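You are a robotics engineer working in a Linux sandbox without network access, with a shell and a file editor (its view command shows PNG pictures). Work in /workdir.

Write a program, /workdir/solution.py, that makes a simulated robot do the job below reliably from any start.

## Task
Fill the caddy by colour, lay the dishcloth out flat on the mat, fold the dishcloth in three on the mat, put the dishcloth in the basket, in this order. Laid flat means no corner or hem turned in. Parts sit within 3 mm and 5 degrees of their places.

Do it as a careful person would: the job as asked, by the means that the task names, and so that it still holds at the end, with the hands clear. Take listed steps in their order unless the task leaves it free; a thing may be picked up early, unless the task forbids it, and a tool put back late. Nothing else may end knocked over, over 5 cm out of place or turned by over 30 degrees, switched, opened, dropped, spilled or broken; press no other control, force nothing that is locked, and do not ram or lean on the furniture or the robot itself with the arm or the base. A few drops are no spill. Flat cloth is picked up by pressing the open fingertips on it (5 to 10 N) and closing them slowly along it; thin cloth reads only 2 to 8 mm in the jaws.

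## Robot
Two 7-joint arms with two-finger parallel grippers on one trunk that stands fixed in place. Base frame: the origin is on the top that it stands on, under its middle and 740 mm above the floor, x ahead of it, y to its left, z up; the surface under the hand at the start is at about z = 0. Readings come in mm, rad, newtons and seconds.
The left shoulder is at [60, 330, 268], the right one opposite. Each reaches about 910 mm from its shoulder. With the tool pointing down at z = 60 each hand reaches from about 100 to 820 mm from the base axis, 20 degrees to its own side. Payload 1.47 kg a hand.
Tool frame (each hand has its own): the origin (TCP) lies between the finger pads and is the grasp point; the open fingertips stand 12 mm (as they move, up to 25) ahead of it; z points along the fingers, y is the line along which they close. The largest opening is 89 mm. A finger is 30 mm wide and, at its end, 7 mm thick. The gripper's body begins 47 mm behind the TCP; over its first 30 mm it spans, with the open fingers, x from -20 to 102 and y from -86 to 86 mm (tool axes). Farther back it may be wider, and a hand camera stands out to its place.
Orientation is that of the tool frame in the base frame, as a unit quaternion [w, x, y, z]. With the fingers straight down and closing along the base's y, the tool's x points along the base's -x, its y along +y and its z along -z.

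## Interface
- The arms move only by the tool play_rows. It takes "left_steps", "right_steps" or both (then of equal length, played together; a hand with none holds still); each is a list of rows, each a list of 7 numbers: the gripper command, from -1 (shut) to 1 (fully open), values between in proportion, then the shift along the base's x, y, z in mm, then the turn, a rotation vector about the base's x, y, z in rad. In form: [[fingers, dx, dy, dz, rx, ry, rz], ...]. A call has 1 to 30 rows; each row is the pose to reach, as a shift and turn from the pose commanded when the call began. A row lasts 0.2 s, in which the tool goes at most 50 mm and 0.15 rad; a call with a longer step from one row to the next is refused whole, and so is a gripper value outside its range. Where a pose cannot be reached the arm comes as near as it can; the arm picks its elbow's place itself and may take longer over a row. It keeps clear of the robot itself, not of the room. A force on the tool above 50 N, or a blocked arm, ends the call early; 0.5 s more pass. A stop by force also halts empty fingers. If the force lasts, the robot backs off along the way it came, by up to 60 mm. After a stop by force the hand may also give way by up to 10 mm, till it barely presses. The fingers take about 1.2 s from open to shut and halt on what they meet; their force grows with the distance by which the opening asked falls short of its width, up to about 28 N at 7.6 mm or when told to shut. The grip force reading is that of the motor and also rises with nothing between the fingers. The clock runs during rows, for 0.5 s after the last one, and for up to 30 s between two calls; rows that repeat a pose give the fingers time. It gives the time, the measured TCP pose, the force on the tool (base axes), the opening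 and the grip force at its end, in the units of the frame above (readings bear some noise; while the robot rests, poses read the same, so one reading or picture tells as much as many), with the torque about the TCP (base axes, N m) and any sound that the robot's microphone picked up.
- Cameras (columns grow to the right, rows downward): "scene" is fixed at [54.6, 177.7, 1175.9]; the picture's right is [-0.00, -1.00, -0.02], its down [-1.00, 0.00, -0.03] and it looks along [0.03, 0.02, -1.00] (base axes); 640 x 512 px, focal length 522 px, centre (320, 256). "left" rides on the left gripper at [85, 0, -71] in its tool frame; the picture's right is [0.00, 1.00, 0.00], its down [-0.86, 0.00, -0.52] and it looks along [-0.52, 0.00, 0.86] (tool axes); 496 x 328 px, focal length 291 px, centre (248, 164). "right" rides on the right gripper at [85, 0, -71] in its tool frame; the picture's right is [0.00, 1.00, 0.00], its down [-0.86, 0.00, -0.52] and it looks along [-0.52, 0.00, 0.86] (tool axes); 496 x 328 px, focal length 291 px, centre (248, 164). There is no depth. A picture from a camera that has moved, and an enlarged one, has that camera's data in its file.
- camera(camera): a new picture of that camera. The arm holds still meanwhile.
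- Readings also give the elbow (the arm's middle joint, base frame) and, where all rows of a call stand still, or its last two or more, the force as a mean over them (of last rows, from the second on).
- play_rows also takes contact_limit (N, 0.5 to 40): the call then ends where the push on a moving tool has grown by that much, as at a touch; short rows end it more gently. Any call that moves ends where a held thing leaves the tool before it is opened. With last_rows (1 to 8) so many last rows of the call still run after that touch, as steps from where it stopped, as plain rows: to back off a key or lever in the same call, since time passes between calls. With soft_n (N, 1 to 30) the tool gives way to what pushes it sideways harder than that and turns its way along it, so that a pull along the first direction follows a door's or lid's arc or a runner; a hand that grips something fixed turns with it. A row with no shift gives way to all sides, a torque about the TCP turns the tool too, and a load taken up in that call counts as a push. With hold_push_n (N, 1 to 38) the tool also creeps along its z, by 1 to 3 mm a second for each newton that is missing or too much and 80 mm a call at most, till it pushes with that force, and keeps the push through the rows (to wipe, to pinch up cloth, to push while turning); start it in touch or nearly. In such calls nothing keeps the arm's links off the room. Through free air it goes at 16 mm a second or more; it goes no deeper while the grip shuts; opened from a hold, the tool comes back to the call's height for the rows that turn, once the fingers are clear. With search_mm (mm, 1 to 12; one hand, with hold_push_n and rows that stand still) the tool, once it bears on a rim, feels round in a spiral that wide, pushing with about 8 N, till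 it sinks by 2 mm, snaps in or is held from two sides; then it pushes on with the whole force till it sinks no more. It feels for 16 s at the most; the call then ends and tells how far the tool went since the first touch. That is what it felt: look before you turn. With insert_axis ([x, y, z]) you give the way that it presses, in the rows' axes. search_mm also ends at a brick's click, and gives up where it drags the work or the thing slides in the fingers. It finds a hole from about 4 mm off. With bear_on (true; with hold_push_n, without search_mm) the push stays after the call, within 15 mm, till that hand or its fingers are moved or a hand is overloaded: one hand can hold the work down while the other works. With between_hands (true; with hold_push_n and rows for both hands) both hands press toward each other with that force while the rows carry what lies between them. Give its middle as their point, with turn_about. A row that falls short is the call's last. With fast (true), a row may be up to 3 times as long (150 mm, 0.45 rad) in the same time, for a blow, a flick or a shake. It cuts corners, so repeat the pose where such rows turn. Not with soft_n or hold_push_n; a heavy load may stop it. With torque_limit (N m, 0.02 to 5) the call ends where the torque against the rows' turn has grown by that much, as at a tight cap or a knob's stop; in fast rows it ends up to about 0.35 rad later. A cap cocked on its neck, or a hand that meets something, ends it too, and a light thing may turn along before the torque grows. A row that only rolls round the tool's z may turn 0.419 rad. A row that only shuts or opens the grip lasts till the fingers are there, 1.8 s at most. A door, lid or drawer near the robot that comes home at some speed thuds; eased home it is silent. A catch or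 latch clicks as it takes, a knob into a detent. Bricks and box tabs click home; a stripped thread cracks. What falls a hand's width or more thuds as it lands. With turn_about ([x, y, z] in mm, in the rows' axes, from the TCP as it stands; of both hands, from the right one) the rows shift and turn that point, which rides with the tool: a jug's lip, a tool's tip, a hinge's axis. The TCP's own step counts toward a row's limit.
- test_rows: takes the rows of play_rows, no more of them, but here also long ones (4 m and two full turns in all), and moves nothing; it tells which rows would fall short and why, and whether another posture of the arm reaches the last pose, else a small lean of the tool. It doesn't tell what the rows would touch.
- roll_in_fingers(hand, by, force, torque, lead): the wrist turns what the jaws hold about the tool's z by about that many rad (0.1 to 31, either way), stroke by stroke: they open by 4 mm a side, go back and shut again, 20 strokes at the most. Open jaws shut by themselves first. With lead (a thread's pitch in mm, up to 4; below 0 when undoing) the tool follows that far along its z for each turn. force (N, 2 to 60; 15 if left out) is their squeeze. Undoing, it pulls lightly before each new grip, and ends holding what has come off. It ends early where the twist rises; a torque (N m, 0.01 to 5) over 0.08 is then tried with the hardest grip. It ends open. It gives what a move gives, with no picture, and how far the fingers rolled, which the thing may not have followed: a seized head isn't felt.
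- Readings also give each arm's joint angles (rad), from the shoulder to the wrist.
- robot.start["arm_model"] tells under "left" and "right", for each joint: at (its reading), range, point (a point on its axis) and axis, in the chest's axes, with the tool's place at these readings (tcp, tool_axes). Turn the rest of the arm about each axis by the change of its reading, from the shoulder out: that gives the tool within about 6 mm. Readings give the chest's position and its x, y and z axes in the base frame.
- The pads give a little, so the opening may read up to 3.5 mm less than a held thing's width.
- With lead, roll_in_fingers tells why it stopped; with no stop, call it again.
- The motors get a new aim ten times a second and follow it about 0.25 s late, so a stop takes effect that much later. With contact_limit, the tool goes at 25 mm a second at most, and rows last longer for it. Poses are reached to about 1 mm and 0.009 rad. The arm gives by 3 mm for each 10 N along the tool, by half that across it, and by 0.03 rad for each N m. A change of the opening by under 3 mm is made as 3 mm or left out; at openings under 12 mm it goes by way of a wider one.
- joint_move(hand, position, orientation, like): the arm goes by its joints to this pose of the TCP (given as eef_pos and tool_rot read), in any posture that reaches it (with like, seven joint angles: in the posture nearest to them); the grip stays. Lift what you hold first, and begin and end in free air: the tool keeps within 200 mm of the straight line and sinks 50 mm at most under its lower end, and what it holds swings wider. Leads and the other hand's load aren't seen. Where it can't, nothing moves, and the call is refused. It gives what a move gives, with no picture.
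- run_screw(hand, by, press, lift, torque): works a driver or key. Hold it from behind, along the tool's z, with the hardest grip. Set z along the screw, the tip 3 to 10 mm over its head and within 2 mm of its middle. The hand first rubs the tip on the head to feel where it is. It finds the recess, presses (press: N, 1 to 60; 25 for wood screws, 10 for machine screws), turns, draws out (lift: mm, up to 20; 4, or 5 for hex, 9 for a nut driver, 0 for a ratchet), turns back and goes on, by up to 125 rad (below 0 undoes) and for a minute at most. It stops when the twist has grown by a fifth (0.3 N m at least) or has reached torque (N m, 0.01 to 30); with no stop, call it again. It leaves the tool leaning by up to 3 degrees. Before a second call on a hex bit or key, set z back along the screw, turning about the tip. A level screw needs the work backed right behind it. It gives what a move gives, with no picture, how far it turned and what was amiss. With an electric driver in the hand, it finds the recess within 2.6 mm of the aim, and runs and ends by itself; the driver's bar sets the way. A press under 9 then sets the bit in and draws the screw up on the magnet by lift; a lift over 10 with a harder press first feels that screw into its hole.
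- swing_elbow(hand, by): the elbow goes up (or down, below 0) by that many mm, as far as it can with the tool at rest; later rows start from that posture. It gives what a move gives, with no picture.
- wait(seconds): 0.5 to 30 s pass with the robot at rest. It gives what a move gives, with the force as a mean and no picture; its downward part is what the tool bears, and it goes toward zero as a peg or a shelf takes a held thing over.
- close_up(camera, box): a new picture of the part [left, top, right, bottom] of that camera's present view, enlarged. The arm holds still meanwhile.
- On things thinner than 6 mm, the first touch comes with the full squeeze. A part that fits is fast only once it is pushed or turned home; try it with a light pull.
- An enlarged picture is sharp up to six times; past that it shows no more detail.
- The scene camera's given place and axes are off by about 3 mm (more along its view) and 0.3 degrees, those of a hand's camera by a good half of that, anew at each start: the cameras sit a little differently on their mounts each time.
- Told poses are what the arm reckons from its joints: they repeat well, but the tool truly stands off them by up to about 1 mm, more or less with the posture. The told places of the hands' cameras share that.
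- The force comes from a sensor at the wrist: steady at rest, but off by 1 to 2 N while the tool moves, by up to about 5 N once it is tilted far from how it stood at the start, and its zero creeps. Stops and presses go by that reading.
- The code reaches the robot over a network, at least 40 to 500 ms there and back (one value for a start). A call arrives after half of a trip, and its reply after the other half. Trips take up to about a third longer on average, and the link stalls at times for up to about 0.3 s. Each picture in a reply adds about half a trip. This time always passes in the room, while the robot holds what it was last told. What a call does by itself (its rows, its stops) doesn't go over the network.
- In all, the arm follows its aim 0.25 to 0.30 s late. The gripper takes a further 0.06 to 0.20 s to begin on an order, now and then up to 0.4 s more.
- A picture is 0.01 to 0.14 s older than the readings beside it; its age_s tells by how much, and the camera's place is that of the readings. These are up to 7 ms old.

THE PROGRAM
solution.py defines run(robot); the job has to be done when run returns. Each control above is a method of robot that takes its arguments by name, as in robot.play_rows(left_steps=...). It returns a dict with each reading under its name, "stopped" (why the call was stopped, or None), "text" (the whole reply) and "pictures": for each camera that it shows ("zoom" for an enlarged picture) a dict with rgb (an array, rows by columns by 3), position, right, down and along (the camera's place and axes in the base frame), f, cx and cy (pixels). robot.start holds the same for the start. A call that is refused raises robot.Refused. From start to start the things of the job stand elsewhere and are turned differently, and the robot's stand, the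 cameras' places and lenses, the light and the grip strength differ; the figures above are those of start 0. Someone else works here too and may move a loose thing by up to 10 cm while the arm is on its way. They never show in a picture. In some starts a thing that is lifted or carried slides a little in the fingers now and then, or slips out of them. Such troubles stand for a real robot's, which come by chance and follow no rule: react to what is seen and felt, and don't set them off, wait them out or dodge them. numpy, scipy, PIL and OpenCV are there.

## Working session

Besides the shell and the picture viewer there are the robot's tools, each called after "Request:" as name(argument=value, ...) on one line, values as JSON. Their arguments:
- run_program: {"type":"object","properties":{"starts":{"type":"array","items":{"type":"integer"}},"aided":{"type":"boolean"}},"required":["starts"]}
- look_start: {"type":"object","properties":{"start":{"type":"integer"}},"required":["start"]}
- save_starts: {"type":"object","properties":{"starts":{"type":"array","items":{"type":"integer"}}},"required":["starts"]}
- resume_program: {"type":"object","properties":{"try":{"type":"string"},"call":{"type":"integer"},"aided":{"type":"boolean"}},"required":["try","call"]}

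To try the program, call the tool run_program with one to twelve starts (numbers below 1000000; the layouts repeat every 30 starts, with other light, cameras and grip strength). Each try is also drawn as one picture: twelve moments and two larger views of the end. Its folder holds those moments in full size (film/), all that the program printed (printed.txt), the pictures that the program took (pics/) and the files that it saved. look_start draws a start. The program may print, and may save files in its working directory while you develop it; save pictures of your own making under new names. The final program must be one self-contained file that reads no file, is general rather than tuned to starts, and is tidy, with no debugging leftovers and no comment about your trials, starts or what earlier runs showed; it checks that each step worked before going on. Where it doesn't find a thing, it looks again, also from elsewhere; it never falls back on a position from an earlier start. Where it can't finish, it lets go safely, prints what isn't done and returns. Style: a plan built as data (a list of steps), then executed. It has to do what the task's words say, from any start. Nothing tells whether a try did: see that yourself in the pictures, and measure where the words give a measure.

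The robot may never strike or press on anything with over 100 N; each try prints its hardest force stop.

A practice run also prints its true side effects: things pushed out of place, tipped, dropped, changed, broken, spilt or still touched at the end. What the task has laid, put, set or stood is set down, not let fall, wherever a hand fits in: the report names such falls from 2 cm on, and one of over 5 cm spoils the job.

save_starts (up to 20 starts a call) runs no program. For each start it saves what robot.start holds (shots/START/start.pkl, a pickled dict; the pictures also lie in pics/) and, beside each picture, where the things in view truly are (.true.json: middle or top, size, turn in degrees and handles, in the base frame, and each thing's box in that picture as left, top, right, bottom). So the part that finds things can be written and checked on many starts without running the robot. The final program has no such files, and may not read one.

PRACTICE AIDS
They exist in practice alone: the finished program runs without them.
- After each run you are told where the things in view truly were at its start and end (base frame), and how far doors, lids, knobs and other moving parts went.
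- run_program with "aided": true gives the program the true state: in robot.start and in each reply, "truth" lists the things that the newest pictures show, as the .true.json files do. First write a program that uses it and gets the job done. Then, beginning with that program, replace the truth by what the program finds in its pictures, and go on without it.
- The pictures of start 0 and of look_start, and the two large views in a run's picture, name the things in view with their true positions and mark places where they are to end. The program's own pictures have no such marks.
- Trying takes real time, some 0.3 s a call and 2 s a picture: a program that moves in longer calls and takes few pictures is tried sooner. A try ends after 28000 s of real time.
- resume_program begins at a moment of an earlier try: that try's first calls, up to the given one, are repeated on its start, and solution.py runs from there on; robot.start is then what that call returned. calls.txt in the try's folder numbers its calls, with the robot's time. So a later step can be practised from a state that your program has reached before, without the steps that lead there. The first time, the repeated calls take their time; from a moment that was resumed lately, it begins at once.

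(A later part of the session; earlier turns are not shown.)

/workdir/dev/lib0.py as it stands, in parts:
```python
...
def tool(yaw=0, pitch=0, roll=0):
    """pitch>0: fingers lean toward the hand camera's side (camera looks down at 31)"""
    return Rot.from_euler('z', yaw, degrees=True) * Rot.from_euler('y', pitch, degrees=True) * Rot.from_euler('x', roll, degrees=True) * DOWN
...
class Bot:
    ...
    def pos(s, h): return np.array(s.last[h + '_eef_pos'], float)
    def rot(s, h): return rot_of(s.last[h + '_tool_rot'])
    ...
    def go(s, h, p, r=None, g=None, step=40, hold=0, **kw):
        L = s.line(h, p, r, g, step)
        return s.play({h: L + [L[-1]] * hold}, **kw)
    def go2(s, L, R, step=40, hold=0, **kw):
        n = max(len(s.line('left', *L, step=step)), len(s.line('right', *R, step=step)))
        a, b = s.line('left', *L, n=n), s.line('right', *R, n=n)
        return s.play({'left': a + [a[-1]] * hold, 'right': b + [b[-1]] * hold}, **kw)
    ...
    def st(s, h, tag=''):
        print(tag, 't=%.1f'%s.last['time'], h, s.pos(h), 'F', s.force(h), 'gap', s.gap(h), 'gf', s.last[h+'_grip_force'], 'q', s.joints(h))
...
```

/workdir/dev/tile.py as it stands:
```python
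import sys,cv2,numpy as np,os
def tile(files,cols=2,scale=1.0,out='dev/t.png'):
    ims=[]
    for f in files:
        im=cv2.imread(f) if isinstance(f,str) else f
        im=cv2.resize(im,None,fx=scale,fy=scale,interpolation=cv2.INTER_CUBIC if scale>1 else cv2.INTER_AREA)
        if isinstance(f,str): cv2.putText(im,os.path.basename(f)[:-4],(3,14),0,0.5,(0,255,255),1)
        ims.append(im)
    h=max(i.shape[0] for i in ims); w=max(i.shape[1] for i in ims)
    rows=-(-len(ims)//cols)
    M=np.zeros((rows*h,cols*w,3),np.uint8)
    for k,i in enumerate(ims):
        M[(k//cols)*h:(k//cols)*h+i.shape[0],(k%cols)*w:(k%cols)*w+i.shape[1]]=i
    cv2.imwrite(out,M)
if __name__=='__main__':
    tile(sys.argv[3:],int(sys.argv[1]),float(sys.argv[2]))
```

View /workdir/dev/t.png

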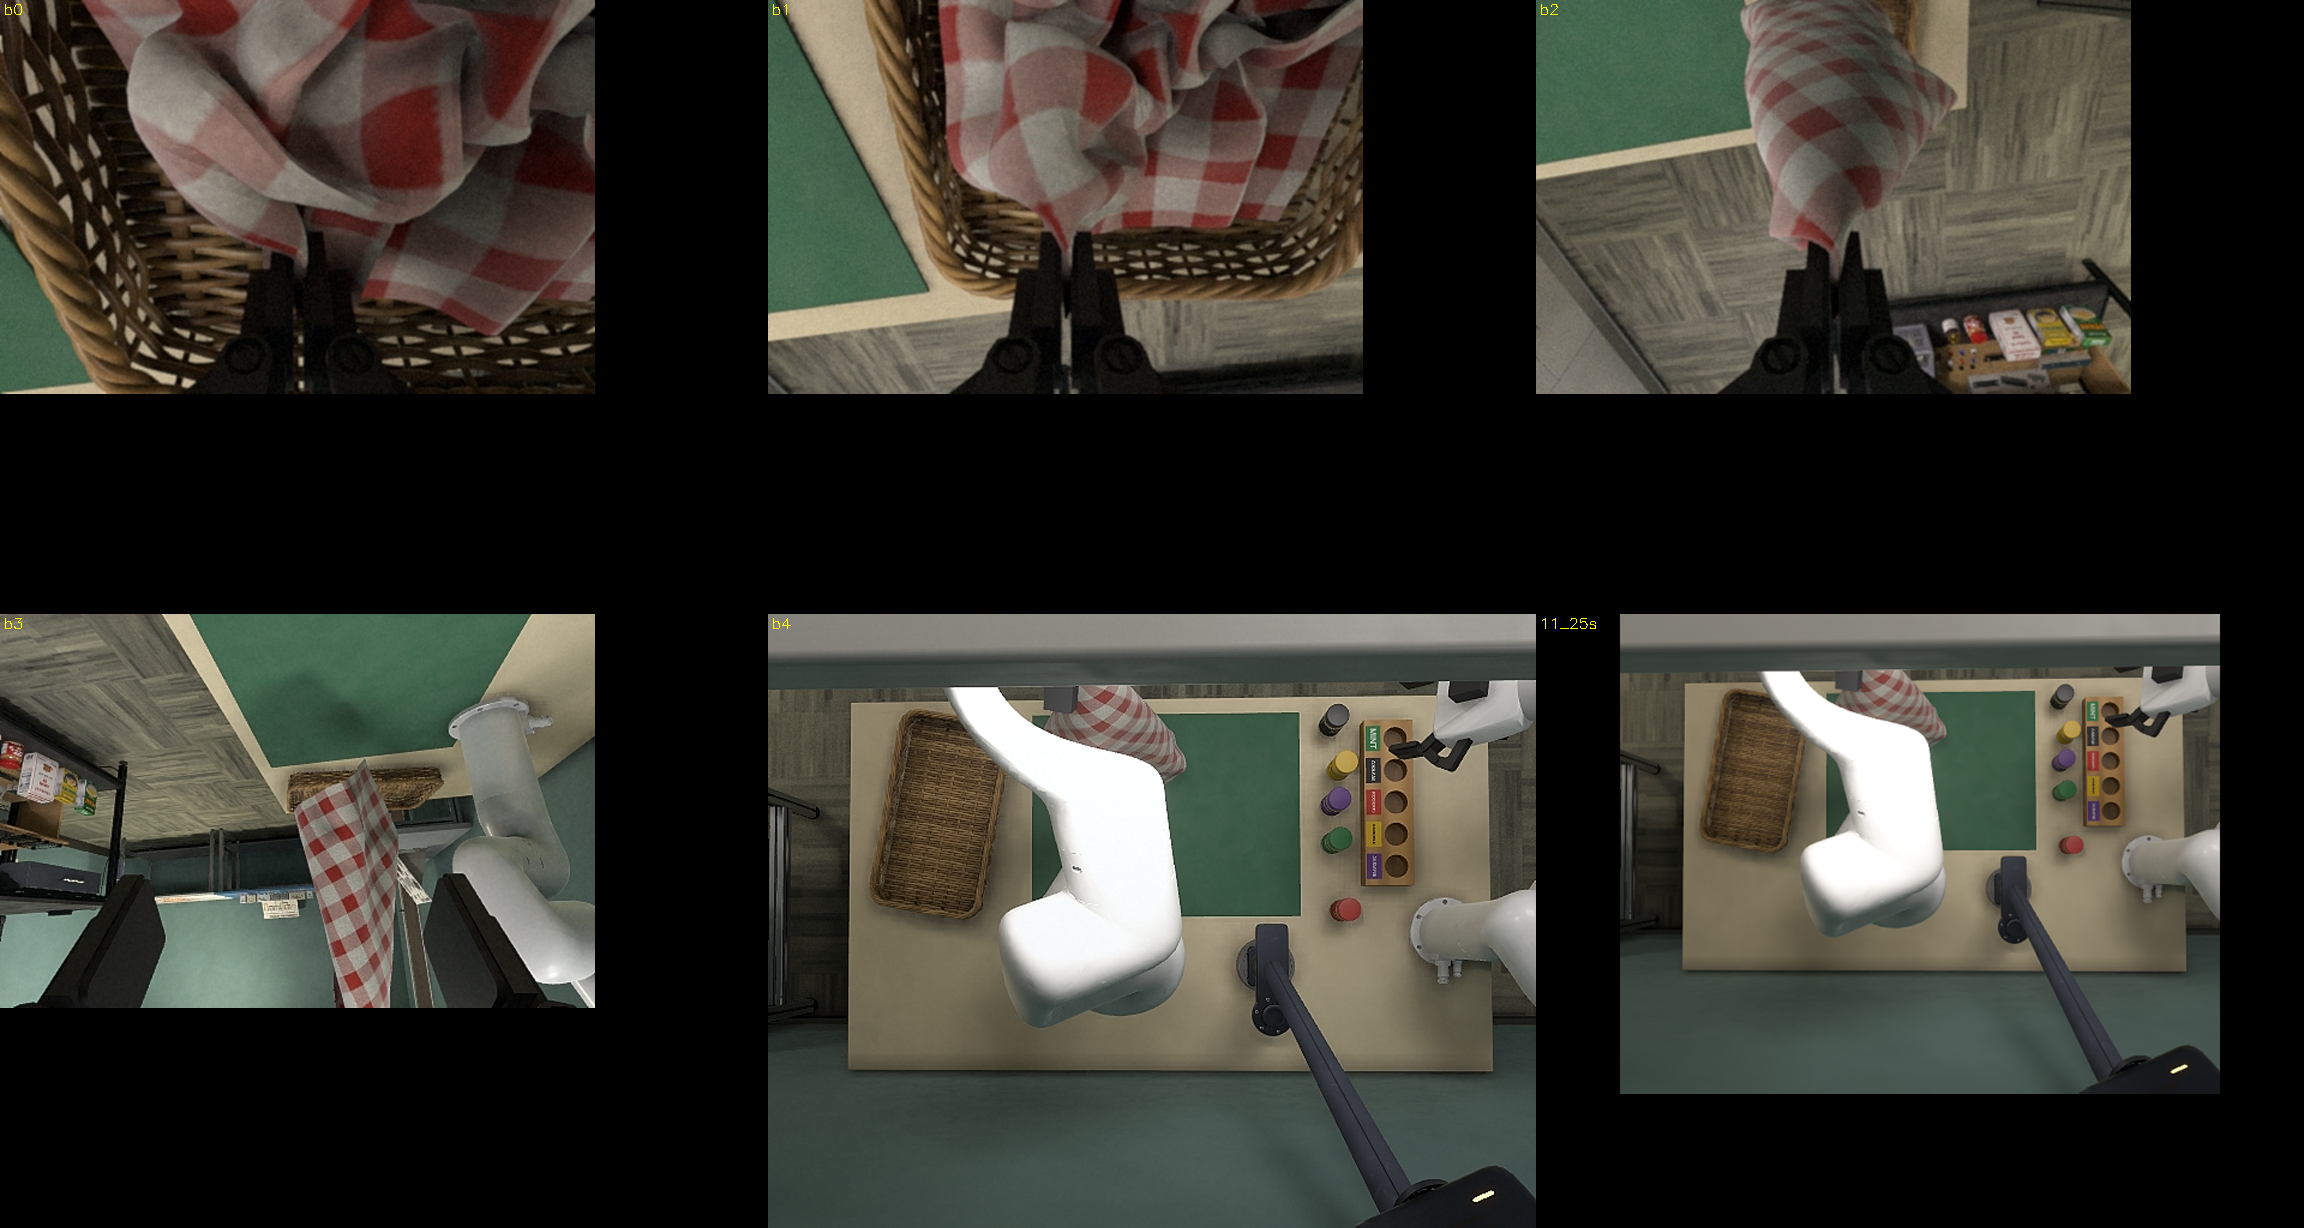

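View /workdir/runs/004_start0/film.png

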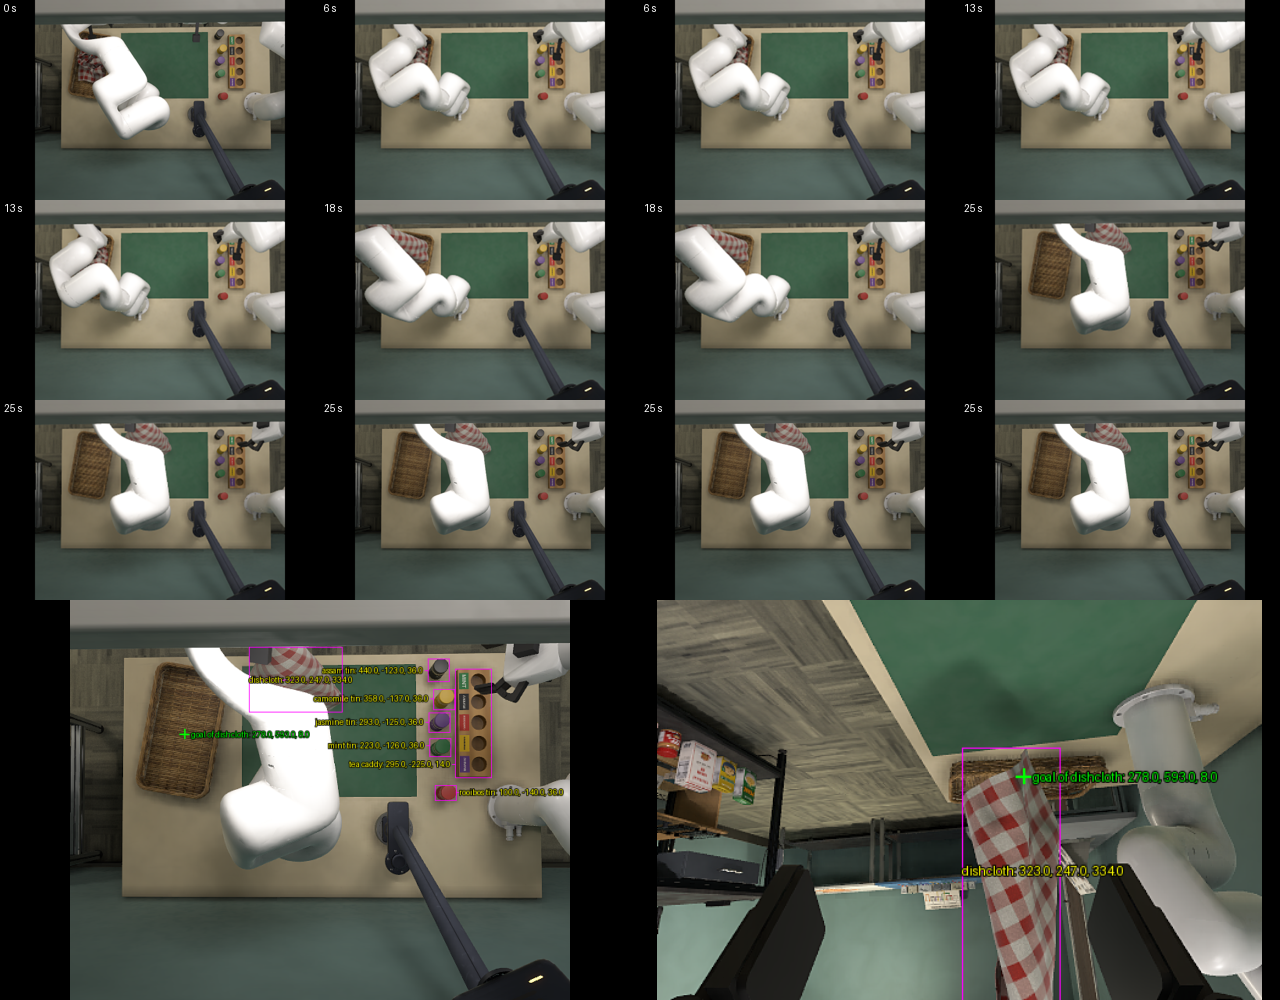

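```bash
cd /workdir; cat > dev/kin.py <<'E'
import pickle,numpy as np
from scipy.spatial.transform import Rotation as Rot
from scipy.optimize import least_squares
S=pickle.load(open('/workdir/shots/0/start.pkl','rb')); M=S['arm_model']; CH=np.array([0,0,268.])
def fk(h,q,allp=False):
    m=M[h]; R=np.eye(3); t=np.zeros(3); pts=[]
    for i in range(7):
        p=np.array(m['point'][i]); a=np.array(m['axis'][i])
        pts.append(R@p+t+CH)
        Ri=Rot.from_rotvec(a*(q[i]-m['at'][i])).as_matrix()
        t=R@(p-Ri@p)+t; R=R@Ri
    P=R@np.array(m['tcp'])+t+CH; A=R@np.array(m['tool_axes']).T
    return (P,A,pts) if allp else (P,A)
if __name__=='__main__':
    np.set_printoptions(precision=1,suppress=True)
    for h in M:
        print(h,fk(h,np.zeros(7),True))
    print(fk('left',[-1.054,0.171,0.496,2.513,-0.18,0.485,2.562],True))
    for q4 in (0,1,2,2.5,2.8,3.0,3.15):
        P,A,p=fk('left',[0,0,0,q4,0,0,0],True); print(q4,p[4],np.linalg.norm(p[4]-p[0]),P)
E
python3 dev/kin.py
```

```text
left (array([ -40.8,  329.9, 1150.4]), array([[-1.,  0.,  0.],
       [-0., -1.,  0.],
       [ 0.,  0.,  1.]]), [array([ 60., 330., 268.]), array([ 60., 330., 268.]), array([ 60., 330., 561.]), array([112.5, 330.1, 561.1]), array([ 35.1, 330. , 903.6]), array([ 35.1, 330. , 903.6]), array([ -40.9,  330. , 1000.6])])
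right (array([ -41.1, -330.1, 1150.3]), array([[-1.,  0., -0.],
       [-0., -1., -0.],
       [-0., -0.,  1.]]), [array([  60., -330.,  268.]), array([  60., -330.,  268.]), array([  60., -330.,  561.]), array([ 112.5, -330. ,  561. ]), array([  35. , -330. ,  903.5]), array([  35. , -330. ,  903.5]), array([ -41.1, -330.1, 1000.5])])
(array([401.2, 533.6,  34.4]), array([[-1. ,  0.2, -0. ],
       [ 0.2,  1. ,  0. ],
       [ 0. ,  0. , -1. ]]), [array([ 60., 330., 268.]), array([ 60., 330., 268.]), array([ 84.6, 373.3, 556.7]), array([128.8, 400.6, 548.9]), array([331.7, 503.2, 281.3]), array([331.7, 503.2, 281.3]), array([401.4, 533.2, 184.2])])
0 [ 35.1 330.  903.6] 636.0483016092777 [ -40.8  329.9 1150.4]
1 [358.9 330.  811.2] 620.0482663628688 [ 525.5  330.  1008.5]
2 [456.2 330.  488.9] 453.6045751023951 [712.2 330.  455.3]
2.5 [379.5 330.  333. ] 326.0660339616541 [588.1 330.  180.7]
2.8 [300.2 330.  264.3] 240.23305595477228 [454.5 329.9  57.2]
3.0 [237.5 330.  232.9] 180.94086486328976 [347.5 329.9  -0.7]
3.15 [187.1 330.  217.9] 136.5812482823661 [261.  329.9 -29.5]
```

```bash
cd /workdir; cat > dev/e3.py <<'E'
import re
def probe(b, poses):
    args={}
    for h,(p,r) in poses.items():
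        p0,r0=b.pos(h),b.rot(h); p=np.array(p,float)
        rv=(r*r0.inv()).as_rotvec()
        up=p.copy(); up[2]=max(p[2],150)
        args[h+'_steps']=[[-1,*(up-p0),*rv],[-1,*(p-p0),*rv]]
    t=b.r.test_rows(**args)['text']
    if 'short' not in t: return 'ok'
    m=re.search(r'short by ([\d.]+) mm',t)
    return ('B' if 'body' in t else 'O' if 'other' in t and 'another' not in t else 'R')+(m.group(1).split('.')[0] if m else '')+('*' if 'no clear' not in t else '')
def run(robot):
    b = Bot(robot)
    for yaw in (-90,-180):
        b.go2(([380,400,250],tool(yaw)),([380,-250,250],tool(yaw)))
    b.st('left'); b.st('right')
    print(robot.test_rows(left_steps=[[-1,-200,-70,-220,0,0,0]])['text'])
    print('left low')
    for x,y in ((230,330),(200,330),(170,330),(200,280),(170,280),(170,230),(140,230),(140,180),(110,180),(170,100),(110,-50),(170,-50),(460,-50),(60,480),(100,480),(150,490),(60,530)):
        az=math.degrees(math.atan2(y-330,x-60))
        print((x,y),[probe(b,{'left':([x,y,25],tool(yaw,p))}) for yaw,p in ((180,0),(180,-20),(180,-40),(180+az,0),(180+az,-20),(180+az,-40))])
    print('left high')
    for x,y in ((260,330),(230,330),(200,330),(230,280),(200,280),(170,280)):
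        print((x,y),[probe(b,{'left':([x,y,z],tool(180,p))}) for z in (150,290) for p in (0,-20,-40)])
    b.go('left',[300,620,250])
    print('right')
    for x,y in ((75,-100),(100,-140),(110,-50),(170,-50),(170,100),(170,200),(190,260),(190,320),(300,320),(460,200),(460,260),(460,320),(400,280)):
        az=math.degrees(math.atan2(y+330,x-60))
        print((x,y),[probe(b,{'right':([x,y,25],tool(yaw,p))}) for yaw,p in ((180,0),(180,-20),(180+az,0),(180+az,20),(180+az,40))])
E
cat dev/lib0.py dev/e3.py > solution.py
```

```text
(no output)
```

Request:
run_program(starts=[0])

```text
start 0: the program ran to its end; ended at 30 s after 207 calls; force stops 0; side effects: none; picture: runs/005_start0/film.png
truly, at the start (base frame, mm): mint tin middle [223.0, -126.0, 36.0], turned 129.0 degrees; assam tin middle [440.0, -123.0, 36.0], turned 40.0 degrees; rooibos tin middle [100.0, -140.0, 36.0], turned 160.0 degrees; camomile tin middle [358.0, -137.0, 36.0], turned 84.0 degrees; jasmine tin middle [293.0, -125.0, 36.0], turned 100.0 degrees; dishcloth middle [304.0, 585.0, 23.0], its own corners [[164.0, 529.0, 9.0], [412.0, 515.0, 13.0], [444.0, 644.0, 9.0], [193.0, 675.0, 9.0]], 32% lying open; mat top [280.0, 180.0, 3.0], turned 90.0 degrees; cloth basket top [278.0, 593.0, 8.0], turned 80.0 degrees; basket middle [278.0, 593.0, 21.0], turned 80.0 degrees; tea caddy middle [295.0, -225.0, 14.0], turned 90.0 degrees
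truly, at the end (base frame, mm): mint tin middle [223.0, -126.0, 36.0], turned 129.0 degrees; assam tin middle [440.0, -123.0, 36.0], turned 40.0 degrees; rooibos tin middle [100.0, -140.0, 36.0], turned 160.0 degrees; camomile tin middle [358.0, -137.0, 36.0], turned 84.0 degrees; jasmine tin middle [293.0, -125.0, 36.0], turned 100.0 degrees; dishcloth middle [304.0, 585.0, 23.0], its own corners [[164.0, 529.0, 9.0], [412.0, 515.0, 13.0], [444.0, 644.0, 9.0], [193.0, 675.0, 9.0]], 32% lying open; mat top [280.0, 180.0, 3.0], turned 90.0 degrees; cloth basket top [278.0, 593.0, 8.0], turned 80.0 degrees; basket middle [278.0, 593.0, 21.0], turned 80.0 degrees; tea caddy middle [295.0, -225.0, 14.0], turned 90.0 degrees
 t=6.6 left [380.1 400.  249.8] F [-0.1 -0.1  0.1] gap 88.9 gf 0.2 q [-0.288 -0.504  0.061  2.449  0.031  1.197 -0.246]
 t=6.6 right [ 380.2 -249.5  250.4] F [ 0.1 -0.1 -0.3] gap 88.9 gf 0.1 q [-0.386 -0.578  0.525  2.428  0.297  1.246 -0.031]
left hand would fall short: row 1 (row 1: joint 2, 4 at its end (1 is at the shoulder); short by 57.0 mm and 0.0 rad; no clear posture reaches the last pose from here; it does with the tool turned by [-0.192, 0.192, 0.0] rad about the base axes)
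left low
(230, 330) ['R23*', 'ok', 'ok', 'R23*', 'ok', 'ok']
(200, 330) ['R74*', 'ok', 'ok', 'R74*', 'ok', 'ok']
(170, 330) ['B15', 'ok', 'ok', 'B15', 'ok', 'ok']
(200, 280) ['R62*', 'ok', 'ok', 'R62*', 'ok', 'ok']
(170, 280) ['B11', 'ok', 'ok', 'B8', 'ok', 'ok']
(170, 230) ['R63*', 'ok', 'ok', 'R62*', 'ok', 'ok']
(140, 230) ['R88', 'B72*', 'B66*', 'B116*', 'ok', 'ok']
(140, 180) ['R23*', 'ok', 'ok', 'R24*', 'ok', 'ok']
(110, 180) ['R48*', 'ok', 'ok', 'R43*', 'ok', 'ok']
(170, 100) ['ok', 'ok', 'ok', 'ok', 'ok', 'ok']
(110, -50) ['ok', 'ok', 'ok', 'ok', 'ok', 'O14']
(170, -50) ['ok', 'ok', 'ok', 'ok', 'ok', 'ok']
(460, -50) ['ok', 'ok', 'ok', 'ok', 'ok', 'R13']
(60, 480) ['B31', 'B78', 'B9', 'R59*', 'ok', 'ok']
(100, 480) ['R50*', 'ok', 'ok', 'R51*', 'ok', 'ok']
(150, 490) ['ok', 'ok', 'ok', 'ok', 'ok', 'ok']
(60, 530) ['ok', 'ok', 'ok', 'ok', 'ok', 'ok']
left high
(260, 330) ['ok', 'ok', 'ok', 'ok', 'ok', 'ok']
(230, 330) ['ok', 'ok', 'ok', 'ok', 'ok', 'ok']
(200, 330) ['ok', 'ok', 'ok', 'ok', 'ok', 'ok']
(230, 280) ['ok', 'ok', 'ok', 'ok', 'ok', 'ok']
(200, 280) ['ok', 'ok', 'ok', 'ok', 'ok', 'ok']
(170, 280) ['ok', 'ok', 'ok', 'ok', 'ok', 'ok']
right
(75, -100) ['ok', 'ok', 'ok', 'R102*', 'B138']
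(100, -140) ['B10*', 'ok', 'ok', 'R27', 'B125']
(110, -50) ['ok', 'ok', 'ok', 'ok', 'R82*']
(170, -50) ['ok', 'ok', 'ok', 'ok', 'R38*']
(170, 100) ['ok', 'ok', 'ok', 'ok', 'ok']
(170, 200) ['O14', 'ok', 'O19', 'ok', 'ok']
(190, 260) ['O45', 'ok', 'O72', 'R59*', 'R6*']
(190, 320) ['O66', 'ok', 'O117', 'O116', 'O104']
(300, 320) ['ok', 'R18', 'ok', 'ok', 'ok']
(460, 200) ['ok', 'R9*', 'ok', 'ok', 'ok']
(460, 260) ['ok', 'R60', 'ok', 'ok', 'ok']
(460, 320) ['R60', 'R113', 'R59', 'ok', 'ok']
(400, 280) ['ok', 'R38', 'ok', 'ok', 'ok']
```

```bash
cd /workdir; cat > dev/lib1.py <<'E'
import math, pickle, time
import numpy as np, cv2
from scipy.spatial.transform import Rotation as Rot
np.set_printoptions(precision=1, suppress=True, linewidth=200)
DOWN = Rot.from_quat([0, 1, 0, 0])
def rot_of(q): return Rot.from_quat([q[1], q[2], q[3], q[0]])
def unit(deg): return np.array([math.cos(math.radians(deg)), math.sin(math.radians(deg))])
def rot_pose(P):
    """P = x y z yaw leanx leany (deg; the fingers point toward the lean)"""
    return Rot.from_rotvec(np.radians([P[5], -P[4], 0])) * Rot.from_euler('z', P[3], degrees=True) * DOWN
def pose(xy, z, yaw=-180, lean=(0, 0)): return np.array([xy[0], xy[1], z, yaw, lean[0], lean[1]], float)
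def gcmd(mm): return float(np.clip(mm / 89 * 2 - 1, -1, 1))
def look(xy, h, yaw=-180):
    u = unit(yaw)
    return pose(np.array(xy) + u * 36.3, h - 104.6, yaw, -31 * u)
class Bot:
    def __init__(s, robot):
        s.r = robot; s.last = dict(robot.start)
        s.grip = {h: (1.0 if s.last[h+'_finger_gap']>80 else -1.0 if s.last[h+'_finger_gap']<12 else gcmd(s.last[h+'_finger_gap'])) for h in ('left','right')}
        q=lambda h: s.last[h+'_joint angles'][6]
        s.yaw = {'left': -150+math.degrees(q('left')), 'right': -130-math.degrees(q('right'))}
    def take(s, rep):
        s.last.update(rep)
        for h in s.yaw: s.yaw[h]=s.pose(h)[3]
        return rep
    def pos(s, h): return np.array(s.last[h + '_eef_pos'], float)
    def rot(s, h): return rot_of(s.last[h + '_tool_rot'])
    def pose(s, h):
        R = s.rot(h); z = R.apply([0, 0, 1.]); n = np.hypot(z[0], z[1])
        lean = z[:2] / max(n, 1e-9) * math.degrees(math.atan2(n, -z[2]))
        x = (Rot.from_rotvec(np.radians([lean[1], -lean[0], 0])).inv() * R).apply([-1., 0, 0])
        yaw = math.degrees(math.atan2(x[1], x[0])); yaw += 360 * round((s.yaw[h] - yaw) / 360)
        return np.r_[s.pos(h), yaw, lean]
    def force(s, h): return np.array(s.last[h + '_contact_force'], float)
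    def gap(s, h): return s.last[h + '_finger_gap']
    def joints(s,h): return np.array(s.last[h+'_joint angles'])
    def path(s, ways, step=44, hold=0, grip=None, **kw):
        """ways: hand -> list of poses (same count)"""
        cur = {h: s.pose(h) for h in ways}; rows = {h: [] for h in ways}
        for k in range(len(next(iter(ways.values())))):
            n = 1
            for h in ways:
                d = ways[h][k] - cur[h]
                n = max(n, math.ceil(np.linalg.norm(d[:3]) / step), math.ceil(np.linalg.norm(d[3:]) / 7.5))
            for h in ways:
                rows[h] += [cur[h] + (ways[h][k] - cur[h]) * i / n for i in range(1, n + 1)]; cur[h] = ways[h][k]
        for h in ways:
            rows[h] += [rows[h][-1]] * hold
            if grip is not None: s.grip[h] = gcmd(grip)
        N = len(rows[h])
        for a in range(0, N, 30):
            args = {}
            for h in ways:
                p0, r0 = s.pos(h), s.rot(h)
                args[h + '_steps'] = [[s.grip[h], *map(float, P[:3] - p0), *map(float, (rot_pose(P) * r0.inv()).as_rotvec())] for P in rows[h][a:a + 30]]
            rep = s.take(s.r.play_rows(**args, **kw))
            if rep['stopped']:
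                if 'as much as was asked' not in rep['stopped']: print('STOP', rep['stopped'])
                return rep
        for h in ways:
            e=np.linalg.norm(s.pos(h)-ways[h][-1][:3])
            if e>6: print('SHORT',h,ways[h][-1],s.pose(h),s.joints(h))
        return rep
    def go(s, h, *P, **kw): return s.path({h: list(P)}, **kw)
    def go2(s, L, R, **kw): return s.path({'left': [L], 'right': [R]}, **kw)
    def pic(s, cam, name=None, box=None):
        rep = s.take(s.r.close_up(camera=cam, box=box) if box else s.r.camera(camera=cam))
        p = rep['pictures']['zoom' if box else cam]
        if name:
            pickle.dump((p, rep.get('truth')), open(name + '.pkl', 'wb')); cv2.imwrite(name + '.png', p['rgb'][..., ::-1])
        return p
    def thing(s,n):
        for t in (s.last.get('truth') or []):
            if isinstance(t,dict) and t['name']==n: return t
    def cloth(s): return s.thing('dishcloth')
    def st(s, h, tag=''):
        print(tag, 't=%.1f'%s.last['time'], h, s.pose(h), 'F', s.force(h), 'gap', s.gap(h), 'q', s.joints(h))
    def still(s, hs, gs, **kw):
        hs = [hs] if isinstance(hs,str) else hs
        rep = s.take(s.r.play_rows(**{h+'_steps': [[gcmd(g),0,0,0,0,0,0] for g in gs] for h in hs}, **kw))
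        for h in hs: s.grip[h]=gcmd(gs[-1])
        if rep['stopped']: print('STOP', rep['stopped'])
        return rep
    def pinch(s, h, xy, z, yaw, lean=(0,0), width=40, push=7, n=6):
        """xy: where the fingertips meet the surface"""
        ax=rot_pose(pose(xy,0,yaw,lean)).apply([0,0,1.])
        tip=np.r_[xy,z+15*math.sin(math.radians(np.hypot(*lean)))]
        P=lambda d: pose((tip-ax*d)[:2],(tip-ax*d)[2],yaw,lean)
        s.go(h, P(90), grip=width)
        s.go(h, P(31))
        s.still(h, [width]*4, hold_push_n=push); s.st(h,'press')
        s.still(h, list(np.linspace(width, 0, n))+[0], hold_push_n=push); s.st(h,'shut')
    def corners(s):
        c=s.cloth(); 
        return np.array(c['own_corners']) if c else None
    def show(s, tag):
        c=s.cloth()
        if c:
            C=np.array(c['own_corners']); print(tag, C.astype(int).tolist(), 'sides', np.linalg.norm(C-np.roll(C,-1,0),axis=1).round(0), 'open', c['lies_open'], 'top', c['top_z'])
        else: print(tag,'no truth')
def up(P,dz): 
    Q=P.copy(); Q[2]+=dz; return Q
E
python3 - <<'E'
import pickle
d={}
for i in range(30):
    s=pickle.load(open(f'/workdir/shots/{i}/start.pkl','rb')); d[round(s['pictures']['scene']['f'],1)]=i
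open('/workdir/dev/lib1.py','a').write(f"\nSTARTS={d}\ndef which(robot): return STARTS.get(round(robot.start['pictures']['scene']['f'],1))\n")
print(len(d))
E
cat > dev/e4.py <<'E'
def run(robot):
    b = Bot(robot); v=which(robot)
    C=b.corners(); yb=b.thing('basket')['yaw']-90
    u=unit(yb); w=unit(yb+90)
    b.go2(pose(C[1][:2],200,-180+yb),look((300,-100),400))
    if v in (0,5,1):
        p=C[1][:2]-14*u+16*w
    else:
        p=(C[1][:2]+C[2][:2])/2-15*u
    b.pinch('left',p,8,-180+yb)
    if v in (0,5):
        b.go('left',pose(p,130),pose((380,400),130),pose((350,290),60),pose((350,280),30),step=30)
    elif v==1:
        b.go('left',pose(p,300),pose((350,450),520),pose((330,400),520),pose((330,380),470),pose((330,-40),40),pose((330,-50),30))
    else:
        b.go('left',pose(p,300),pose((350,450),470),pose((330,400),470,-270),pose((330,380),400,-270),pose((330,-20),40,-270),pose((330,-30),30,-270))
    b.still('left',[30]*3)
    b.go('left',up(b.pose('left'),120))
    b.go2(look((300,450),450) if v in (0,5) else look((300,200),500),pose((300,-250),250))
    b.pic('left','c0'); b.show('out')
    if v not in (0,5): return
    C=b.corners()
    b.go('left',pose((300,600),200))
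    d=C.mean(0)[:2]-C[1][:2]; d/=np.linalg.norm(d)
    b.go('right',pose(C[1][:2],200,-180))
    b.pinch('right',C[1][:2]+d*20,3,-180)
    b.go('right',up(b.pose('right'),30))
    p=C[0][:2]+14*u+16*w
    b.go('left',pose(p,200,-180+yb))
    b.pinch('left',p,8,-180+yb)
    b.go('left',up(b.pose('left'),120))
    b.path({'left':[pose((260,520),200),pose((330,420),330),pose((330,305),330),pose((220,305),330),pose((200,305),280),pose((440,305),45),pose((445,305),30)],
           'right':[pose((380,220),200),pose((330,90),330),pose((330,-45),330),pose((220,-45),330),pose((200,-45),280),pose((440,-45),45),pose((445,-45),30)]},step=30)
    b.st('left'); b.st('right'); b.pic('left','c1'); b.pic('right','c2'); b.show('laid')
    b.still(['left','right'],[30]*3)
    b.go2(up(b.pose('left'),120),up(b.pose('right'),120))
    b.go2(look((320,130),450),pose((300,-250),250))
    b.pic('left','c3'); b.show('end')
E
cat dev/lib1.py dev/e4.py > solution.py
```

```text
30
```

Request:
run_program(starts=[0,5,1,3], aided=true)

```text
start 0: the program ran to its end; ended at 64 s after 30 calls; force stops 1, the hardest at 50 N; side effects: pressed on wally- with the arm or base; picture: runs/006_start0/film.png
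truly, at the start (base frame, mm): mint tin middle [223.0, -126.0, 36.0], turned 129.0 degrees; assam tin middle [440.0, -123.0, 36.0], turned 40.0 degrees; rooibos tin middle [100.0, -140.0, 36.0], turned 160.0 degrees; camomile tin middle [358.0, -137.0, 36.0], turned 84.0 degrees; jasmine tin middle [293.0, -125.0, 36.0], turned 100.0 degrees; dishcloth middle [304.0, 585.0, 23.0], its own corners [[164.0, 529.0, 9.0], [412.0, 515.0, 13.0], [444.0, 644.0, 9.0], [193.0, 675.0, 9.0]], 32% lying open; mat top [280.0, 180.0, 3.0], turned 90.0 degrees; cloth basket top [278.0, 593.0, 8.0], turned 80.0 degrees; basket middle [278.0, 593.0, 21.0], turned 80.0 degrees; tea caddy middle [295.0, -225.0, 14.0], turned 90.0 degrees
truly, at the end (base frame, mm): mint tin middle [223.0, -126.0, 36.0], turned 129.0 degrees; assam tin middle [440.0, -123.0, 36.0], turned 40.0 degrees; rooibos tin middle [100.0, -140.0, 36.0], turned 160.0 degrees; camomile tin middle [358.0, -137.0, 36.0], turned 84.0 degrees; jasmine tin middle [293.0, -125.0, 36.0], turned 100.0 degrees; dishcloth middle [255.0, 1.0, 22.0], its own corners [[285.0, 54.0, 4.0], [310.0, -102.0, 20.0], [345.0, -34.0, 5.0], [335.0, 177.0, 4.0]], 31% lying open; mat top [280.0, 180.0, 3.0], turned 90.0 degrees; cloth basket top [283.0, 599.0, 8.0], turned 78.0 degrees; tea caddy middle [295.0, -225.0, 14.0], turned 90.0 degrees
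STOP stopped in row 21 (right hand): the arm was blocked (upper arm on something outside); the commanded pose is now the measured one
press t=10.7 left [ 402.3  534.9   33.7 -189.8    0.6    0.1] F [-0.8  0.5  7.7] gap 40.2 q [-0.6  0.2  0.   2.5  0.   0.5 -0.7]
shut t=13.9 left [ 402.7  533.5   35.6 -190.1    0.4    0.2] F [ 0.6 -1.5  6.1] gap 2.8 q [-0.6  0.1  0.   2.5 -0.   0.5 -0.7]
STOP stopped in row 5 (right hand): the arm was blocked (upper arm on something outside); the commanded pose is now the measured one
out [[165, 529, 9], [340, 262, 17], [448, 457, 44], [244, 670, 9]] sides [319. 225. 297. 162.] open 0.47 top 72.0
press t=34.7 right [ 336.7  284.1   28.4 -180.1    0.1    0.5] F [-0.7  0.5  6. ] gap 40.2 q [ 0.8  1.1  0.6  1.2 -0.6  1.1  1.4]
shut t=38.4 right [ 336.5  285.6   29.8 -180.3    0.3    0.6] F [0.1 4.6 6.8] gap 2.8 q [ 0.8  1.1  0.6  1.2 -0.6  1.1  1.4]
SHORT right [ 336.5  285.6   59.8 -180.3    0.3    0.6] [ 336.3  281.    51.5 -180.2    0.3   -0.2] [ 0.8  1.   0.6  1.2 -0.6  1.1  1.4]
STOP stopped in row 3 (left hand): the arm was blocked (forearm on something outside); the commanded pose is now the measured one
STOP stopped in row 2 (left hand): the force on the tool passed its limit at 50 N (the readings are from after the stop); the commanded pose is now the measured one
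press t=45.9 left [ 181.6  543.3   57.6 -190.4   -0.2   -0.8] F [-1.1 -2.   6.5] gap 40.2 q [-0.7 -0.5 -0.5  3.  -0.4  0.6 -1. ]
shut t=49.1 left [ 181.7  542.8   51.7 -190.1   -0.2   -0.4] F [-0.1  0.2  0.2] gap 0.0 q [-0.7 -0.4 -0.5  3.  -0.4  0.6 -1. ]
STOP stopped in row 3 (left hand): the arm was blocked (forearm on something outside); the commanded pose is now the measured one
STOP stopped in row 22 (left hand): the arm was blocked (forearm on something outside); the commanded pose is now the measured one
 t=57.7 left [ 283.   305.2  329.6 -180.    -0.2   -0.1] F [ 0.   0.4 -0.1] gap 0.0 q [-0.4 -0.9  0.3  2.4  0.2  1.6 -0.2]
 t=57.7 right [ 268.5  -45.4  330.1 -180.2    0.3   -0. ] F [-0.1  0.  -0.3] gap 2.4 q [ 0.1 -0.6  0.6  2.2  0.3  1.5  0.6]
laid [[284, 54, 4], [267, -46, 323], [356, -64, 113], [339, 177, 4]] sides [335. 229. 265. 135.] open 0.26 top 343.0
STOP stopped in row 5 (left hand): the arm was blocked (forearm on something outside); the commanded pose is now the measured one
end [[285, 54, 4], [310, -102, 20], [345, -34, 5], [335, 177, 4]] sides [159.  78. 211. 133.] open 0.31 top 71.0

start 5: the program ran to its end; ended at 70 s after 30 calls; force stops 0; side effects: pressed on wally- with the arm or base; picture: runs/006_start5/film.png
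truly, at the start (base frame, mm): mint tin middle [222.0, -122.0, 36.0], turned 128.0 degrees; assam tin middle [435.0, -123.0, 36.0], turned 44.0 degrees; rooibos tin middle [113.0, -135.0, 36.0], turned 165.0 degrees; camomile tin middle [361.0, -123.0, 36.0], turned 69.0 degrees; jasmine tin middle [288.0, -120.0, 36.0], turned 89.0 degrees; dishcloth middle [225.0, 587.0, 23.0], its own corners [[100.0, 503.0, 9.0], [345.0, 540.0, 13.0], [349.0, 674.0, 9.0], [98.0, 652.0, 9.0]], 32% lying open; mat top [280.0, 180.0, 3.0], turned 90.0 degrees; cloth basket top [198.0, 589.0, 8.0], turned 92.0 degrees; basket middle [198.0, 589.0, 21.0], turned 92.0 degrees; tea caddy middle [295.0, -225.0, 14.0], turned 90.0 degrees
truly, at the end (base frame, mm): mint tin middle [222.0, -122.0, 36.0], turned 128.0 degrees; assam tin middle [435.0, -123.0, 36.0], turned 44.0 degrees; rooibos tin middle [113.0, -135.0, 36.0], turned 165.0 degrees; camomile tin middle [361.0, -123.0, 36.0], turned 69.0 degrees; jasmine tin middle [288.0, -120.0, 36.0], turned 89.0 degrees; dishcloth middle [244.0, -2.0, 20.0], its own corners [[293.0, 58.0, 4.0], [321.0, -97.0, 1.0], [360.0, -51.0, 4.0], [306.0, 164.0, 4.0]], 30% lying open; mat top [280.0, 180.0, 3.0], turned 90.0 degrees; cloth basket top [198.0, 589.0, 8.0], turned 92.0 degrees; tea caddy middle [295.0, -225.0, 14.0], turned 90.0 degrees
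opped in row 24 (right hand): the arm was blocked (upper arm on something outside); the commanded pose is now the measured one
press t=10.1 left [ 331.2  556.9   34.1 -177.7    0.1    0. ] F [ 0.1 -0.2  5.3] gap 40.3 q [-0.4  0.  -0.3  2.7  0.   0.4 -0.7]
shut t=13.7 left [ 331.7  556.1   36.  -177.8    0.3   -0.1] F [ 0.8 -2.4  8.1] gap 2.9 q [-0.4  0.  -0.3  2.7  0.   0.4 -0.7]
STOP stopped in row 4 (left hand): the arm was blocked (upper arm on something outside); the commanded pose is now the measured one
out [[111, 505, 9], [337, 266, 17], [382, 493, 1], [157, 664, 9]] sides [329. 232. 283. 166.] open 0.5 top 79.0
press t=35.3 right [ 329.   286.9   27.9 -179.9    0.1    0.6] F [-0.2  0.4  6.1] gap 40.0 q [ 0.8  1.   0.5  1.2 -0.5  1.   1.4]
shut t=43.7 right [ 329.2  287.9   29.6 -179.9    0.2    0.9] F [0.4 3.2 7.2] gap 4.0 q [ 0.8  1.   0.5  1.2 -0.5  1.   1.4]
SHORT right [ 329.2  287.9   59.6 -179.9    0.2    0.9] [ 329.1  284.5   53.6 -180.     0.     0.1] [ 0.8  1.   0.5  1.2 -0.5  1.1  1.4]
STOP stopped in row 4 (left hand): the arm was blocked (forearm on something outside); the commanded pose is now the measured one
STOP stopped in row 3 (left hand): the arm was blocked (forearm on something outside); the commanded pose is now the measured one
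STOP stopped in row 3 (left hand): the arm was blocked; the commanded pose is now the measured one
press t=52.8 left [ 182.1  546.3  130.2 -180.1   -1.1   -0.2] F [-0.1  0.  -0.3] gap 39.7 q [-0.7 -0.7 -0.4  2.9 -0.3  1.  -0.8]
shut t=55.7 left [ 181.8  546.3  112.6 -180.1   -1.3   -0.3] F [-0.2  0.2  0.3] gap 0.0 q [-0.7 -0.7 -0.4  2.9 -0.4  0.9 -0.8]
STOP stopped in row 3 (left hand): the arm was blocked (forearm on something outside); the commanded pose is now the measured one
STOP stopped in row 22 (left hand): the arm was blocked (forearm on something outside); the commanded pose is now the measured one
 t=63.8 left [ 282.   304.4  330.2 -179.9    0.     0. ] F [ 0.  -0.2  0. ] gap 0.0 q [-0.3 -0.9  0.3  2.4  0.2  1.6 -0.2]
 t=63.8 right [ 267.   -45.   330.2 -180.     0.2    0.1] F [-0.1  0.2  0. ] gap 4.0 q [ 0.3 -0.5  0.5  2.2  0.2  1.4  0.7]
laid [[292, 61, 4], [259, -46, 304], [292, -70, 92], [322, 165, 4]] sides [320. 216. 253. 108.] open 0.19 top 331.0
STOP stopped in row 5 (left hand): the arm was blocked (upper arm on something outside); the commanded pose is now the measured one
end [[293, 58, 4], [321, -97, 1], [360, -51, 4], [306, 164, 4]] sides [158.  60. 222. 107.] open 0.3 top 62.0

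start 1: the program ran to its end; ended at 28 s after 10 calls; force stops 0; side effects: pressed on wally- with the arm or base; picture: runs/006_start1/film.png
truly, at the start (base frame, mm): mint tin middle [225.0, -135.0, 36.0], turned 129.0 degrees; assam tin middle [433.0, -124.0, 36.0], turned 53.0 degrees; rooibos tin middle [91.0, -122.0, 36.0], turned 154.0 degrees; camomile tin middle [355.0, -127.0, 36.0], turned 84.0 degrees; jasmine tin middle [290.0, -114.0, 36.0], turned 96.0 degrees; dishcloth middle [280.0, 585.0, 23.0], its own corners [[148.0, 512.0, 9.0], [396.0, 528.0, 13.0], [411.0, 660.0, 9.0], [159.0, 660.0, 9.0]], 32% lying open; mat top [280.0, 180.0, 3.0], turned 90.0 degrees; cloth basket top [254.0, 589.0, 8.0], turned 87.0 degrees; basket middle [254.0, 589.0, 21.0], turned 87.0 degrees; tea caddy middle [295.0, -225.0, 14.0], turned 90.0 degrees
truly, at the end (base frame, mm): mint tin middle [225.0, -135.0, 36.0], turned 129.0 degrees; assam tin middle [433.0, -124.0, 36.0], turned 53.0 degrees; rooibos tin middle [91.0, -122.0, 36.0], turned 154.0 degrees; camomile tin middle [355.0, -127.0, 36.0], turned 84.0 degrees; jasmine tin middle [290.0, -114.0, 36.0], turned 96.0 degrees; dishcloth middle [281.0, 582.0, 22.0], its own corners [[148.0, 511.0, 9.0], [402.0, 528.0, 10.0], [413.0, 657.0, 9.0], [160.0, 659.0, 9.0]], 32% lying open; mat top [280.0, 180.0, 3.0], turned 90.0 degrees; cloth basket top [254.0, 589.0, 8.0], turned 87.0 degrees; tea caddy middle [295.0, -225.0, 14.0], turned 90.0 degrees; basket middle [254.0, 589.0, 21.0], turned 87.0 degrees
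STOP stopped in row 25 (right hand): the arm was blocked (upper arm on something outside); the commanded pose is now the measured one
press t=11.0 left [ 383.8  545.    34.2 -183.3    0.1    0.2] F [-1.2 -1.   7. ] gap 40.0 q [-0.6  0.1  0.   2.5 -0.   0.5 -0.6]
shut t=18.9 left [ 384.5  545.4   35.8 -183.     0.1    0.3] F [-0.2  0.3  8.4] gap 8.0 q [-0.6  0.1  0.   2.5 -0.   0.5 -0.6]
STOP stopped in row 4 (left hand): the held thing left the tool; the commanded pose is now the measured one
STOP stopped in row 6 (left hand): the arm was blocked (forearm on something outside); the commanded pose is now the measured one
out [[148, 511, 9], [402, 528, 10], [413, 657, 9], [160, 659, 9]] sides [255. 129. 253. 148.] open 0.32 top 54.0

start 3: the program ran to its end; ended at 26 s after 10 calls; force stops 0; side effects: none; picture: runs/006_start3/film.png
truly, at the start (base frame, mm): mint tin middle [222.0, -125.0, 36.0], turned 125.0 degrees; assam tin middle [451.0, -119.0, 36.0], turned 44.0 degrees; rooibos tin middle [102.0, -137.0, 36.0], turned 159.0 degrees; camomile tin middle [365.0, -124.0, 36.0], turned 72.0 degrees; jasmine tin middle [294.0, -116.0, 36.0], turned 90.0 degrees; dishcloth middle [298.0, 605.0, 23.0], its own corners [[174.0, 520.0, 9.0], [419.0, 561.0, 13.0], [421.0, 694.0, 9.0], [170.0, 668.0, 9.0]], 32% lying open; mat top [280.0, 180.0, 3.0], turned 90.0 degrees; cloth basket top [271.0, 607.0, 8.0], turned 93.0 degrees; basket middle [271.0, 607.0, 21.0], turned 93.0 degrees; tea caddy middle [295.0, -225.0, 14.0], turned 90.0 degrees
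truly, at the end (base frame, mm): mint tin middle [222.0, -125.0, 36.0], turned 125.0 degrees; assam tin middle [451.0, -119.0, 36.0], turned 44.0 degrees; rooibos tin middle [102.0, -137.0, 36.0], turned 159.0 degrees; camomile tin middle [365.0, -124.0, 36.0], turned 72.0 degrees; jasmine tin middle [294.0, -116.0, 36.0], turned 90.0 degrees; dishcloth middle [299.0, 605.0, 22.0], its own corners [[175.0, 519.0, 9.0], [420.0, 560.0, 11.0], [419.0, 691.0, 9.0], [171.0, 668.0, 9.0]], 32% lying open; mat top [280.0, 180.0, 3.0], turned 90.0 degrees; cloth basket top [271.0, 607.0, 8.0], turned 93.0 degrees; tea caddy middle [295.0, -225.0, 14.0], turned 90.0 degrees; basket middle [271.0, 607.0, 21.0], turned 93.0 degrees
STOP stopped in row 25 (right hand): the arm was blocked (upper arm on something outside); the commanded pose is now the measured one
press t=10.8 left [ 405.6  627.7   34.6 -177.3    0.2    0.2] F [-1.3  0.   7.5] gap 40.7 q [-0.4  0.3 -0.3  2.3  0.2  0.5 -0.8]
shut t=18.5 left [ 407.3  627.9   36.  -177.4    0.1    0.5] F [-0.1  0.5  7.2] gap 6.7 q [-0.4  0.3 -0.3  2.3  0.2  0.6 -0.8]
STOP stopped in row 3 (left hand): the held thing left the tool; the commanded pose is now the measured one
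STOP stopped in row 7 (left hand): the arm was blocked (forearm on something outside); the commanded pose is now the measured one
out [[175, 519, 9], [420, 560, 11], [419, 691, 9], [171, 668, 9]] sides [248. 131. 249. 149.] open 0.32 top 54.0
```

```bash
cd /workdir; ls -l --time-style=full-iso runs/006*/printed.txt runs/006*/calls.txt | cut -c30-; cat runs/006_start1/calls.txt; python3 dev/tile.py 3 1 runs/006_start0/c{0,3}.png runs/006_start5/c0.png runs/006_start0/film/{01,06,08}*
```

```text
 1970-01-01 00:00:00.000000000 +0000 runs/006_start0/calls.txt
 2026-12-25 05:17:33.208030722 +0000 runs/006_start0/printed.txt
 1970-01-01 00:00:00.000000000 +0000 runs/006_start1/calls.txt
 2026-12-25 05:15:51.157431957 +0000 runs/006_start1/printed.txt
 1970-01-01 00:00:00.000000000 +0000 runs/006_start3/calls.txt
 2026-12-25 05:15:41.756026021 +0000 runs/006_start3/printed.txt
 1970-01-01 00:00:00.000000000 +0000 runs/006_start5/calls.txt
 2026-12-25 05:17:54.540031622 +0000 runs/006_start5/printed.txt
1 6.3 s play_rows
2 8.3 s play_rows
3 9.4 s play_rows
4 11.0 s play_rows
5 18.9 s play_rows
6 20.9 s play_rows
7 22.9 s play_rows
8 24.2 s play_rows
9 27.4 s play_rows
10 27.6 s camera
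```

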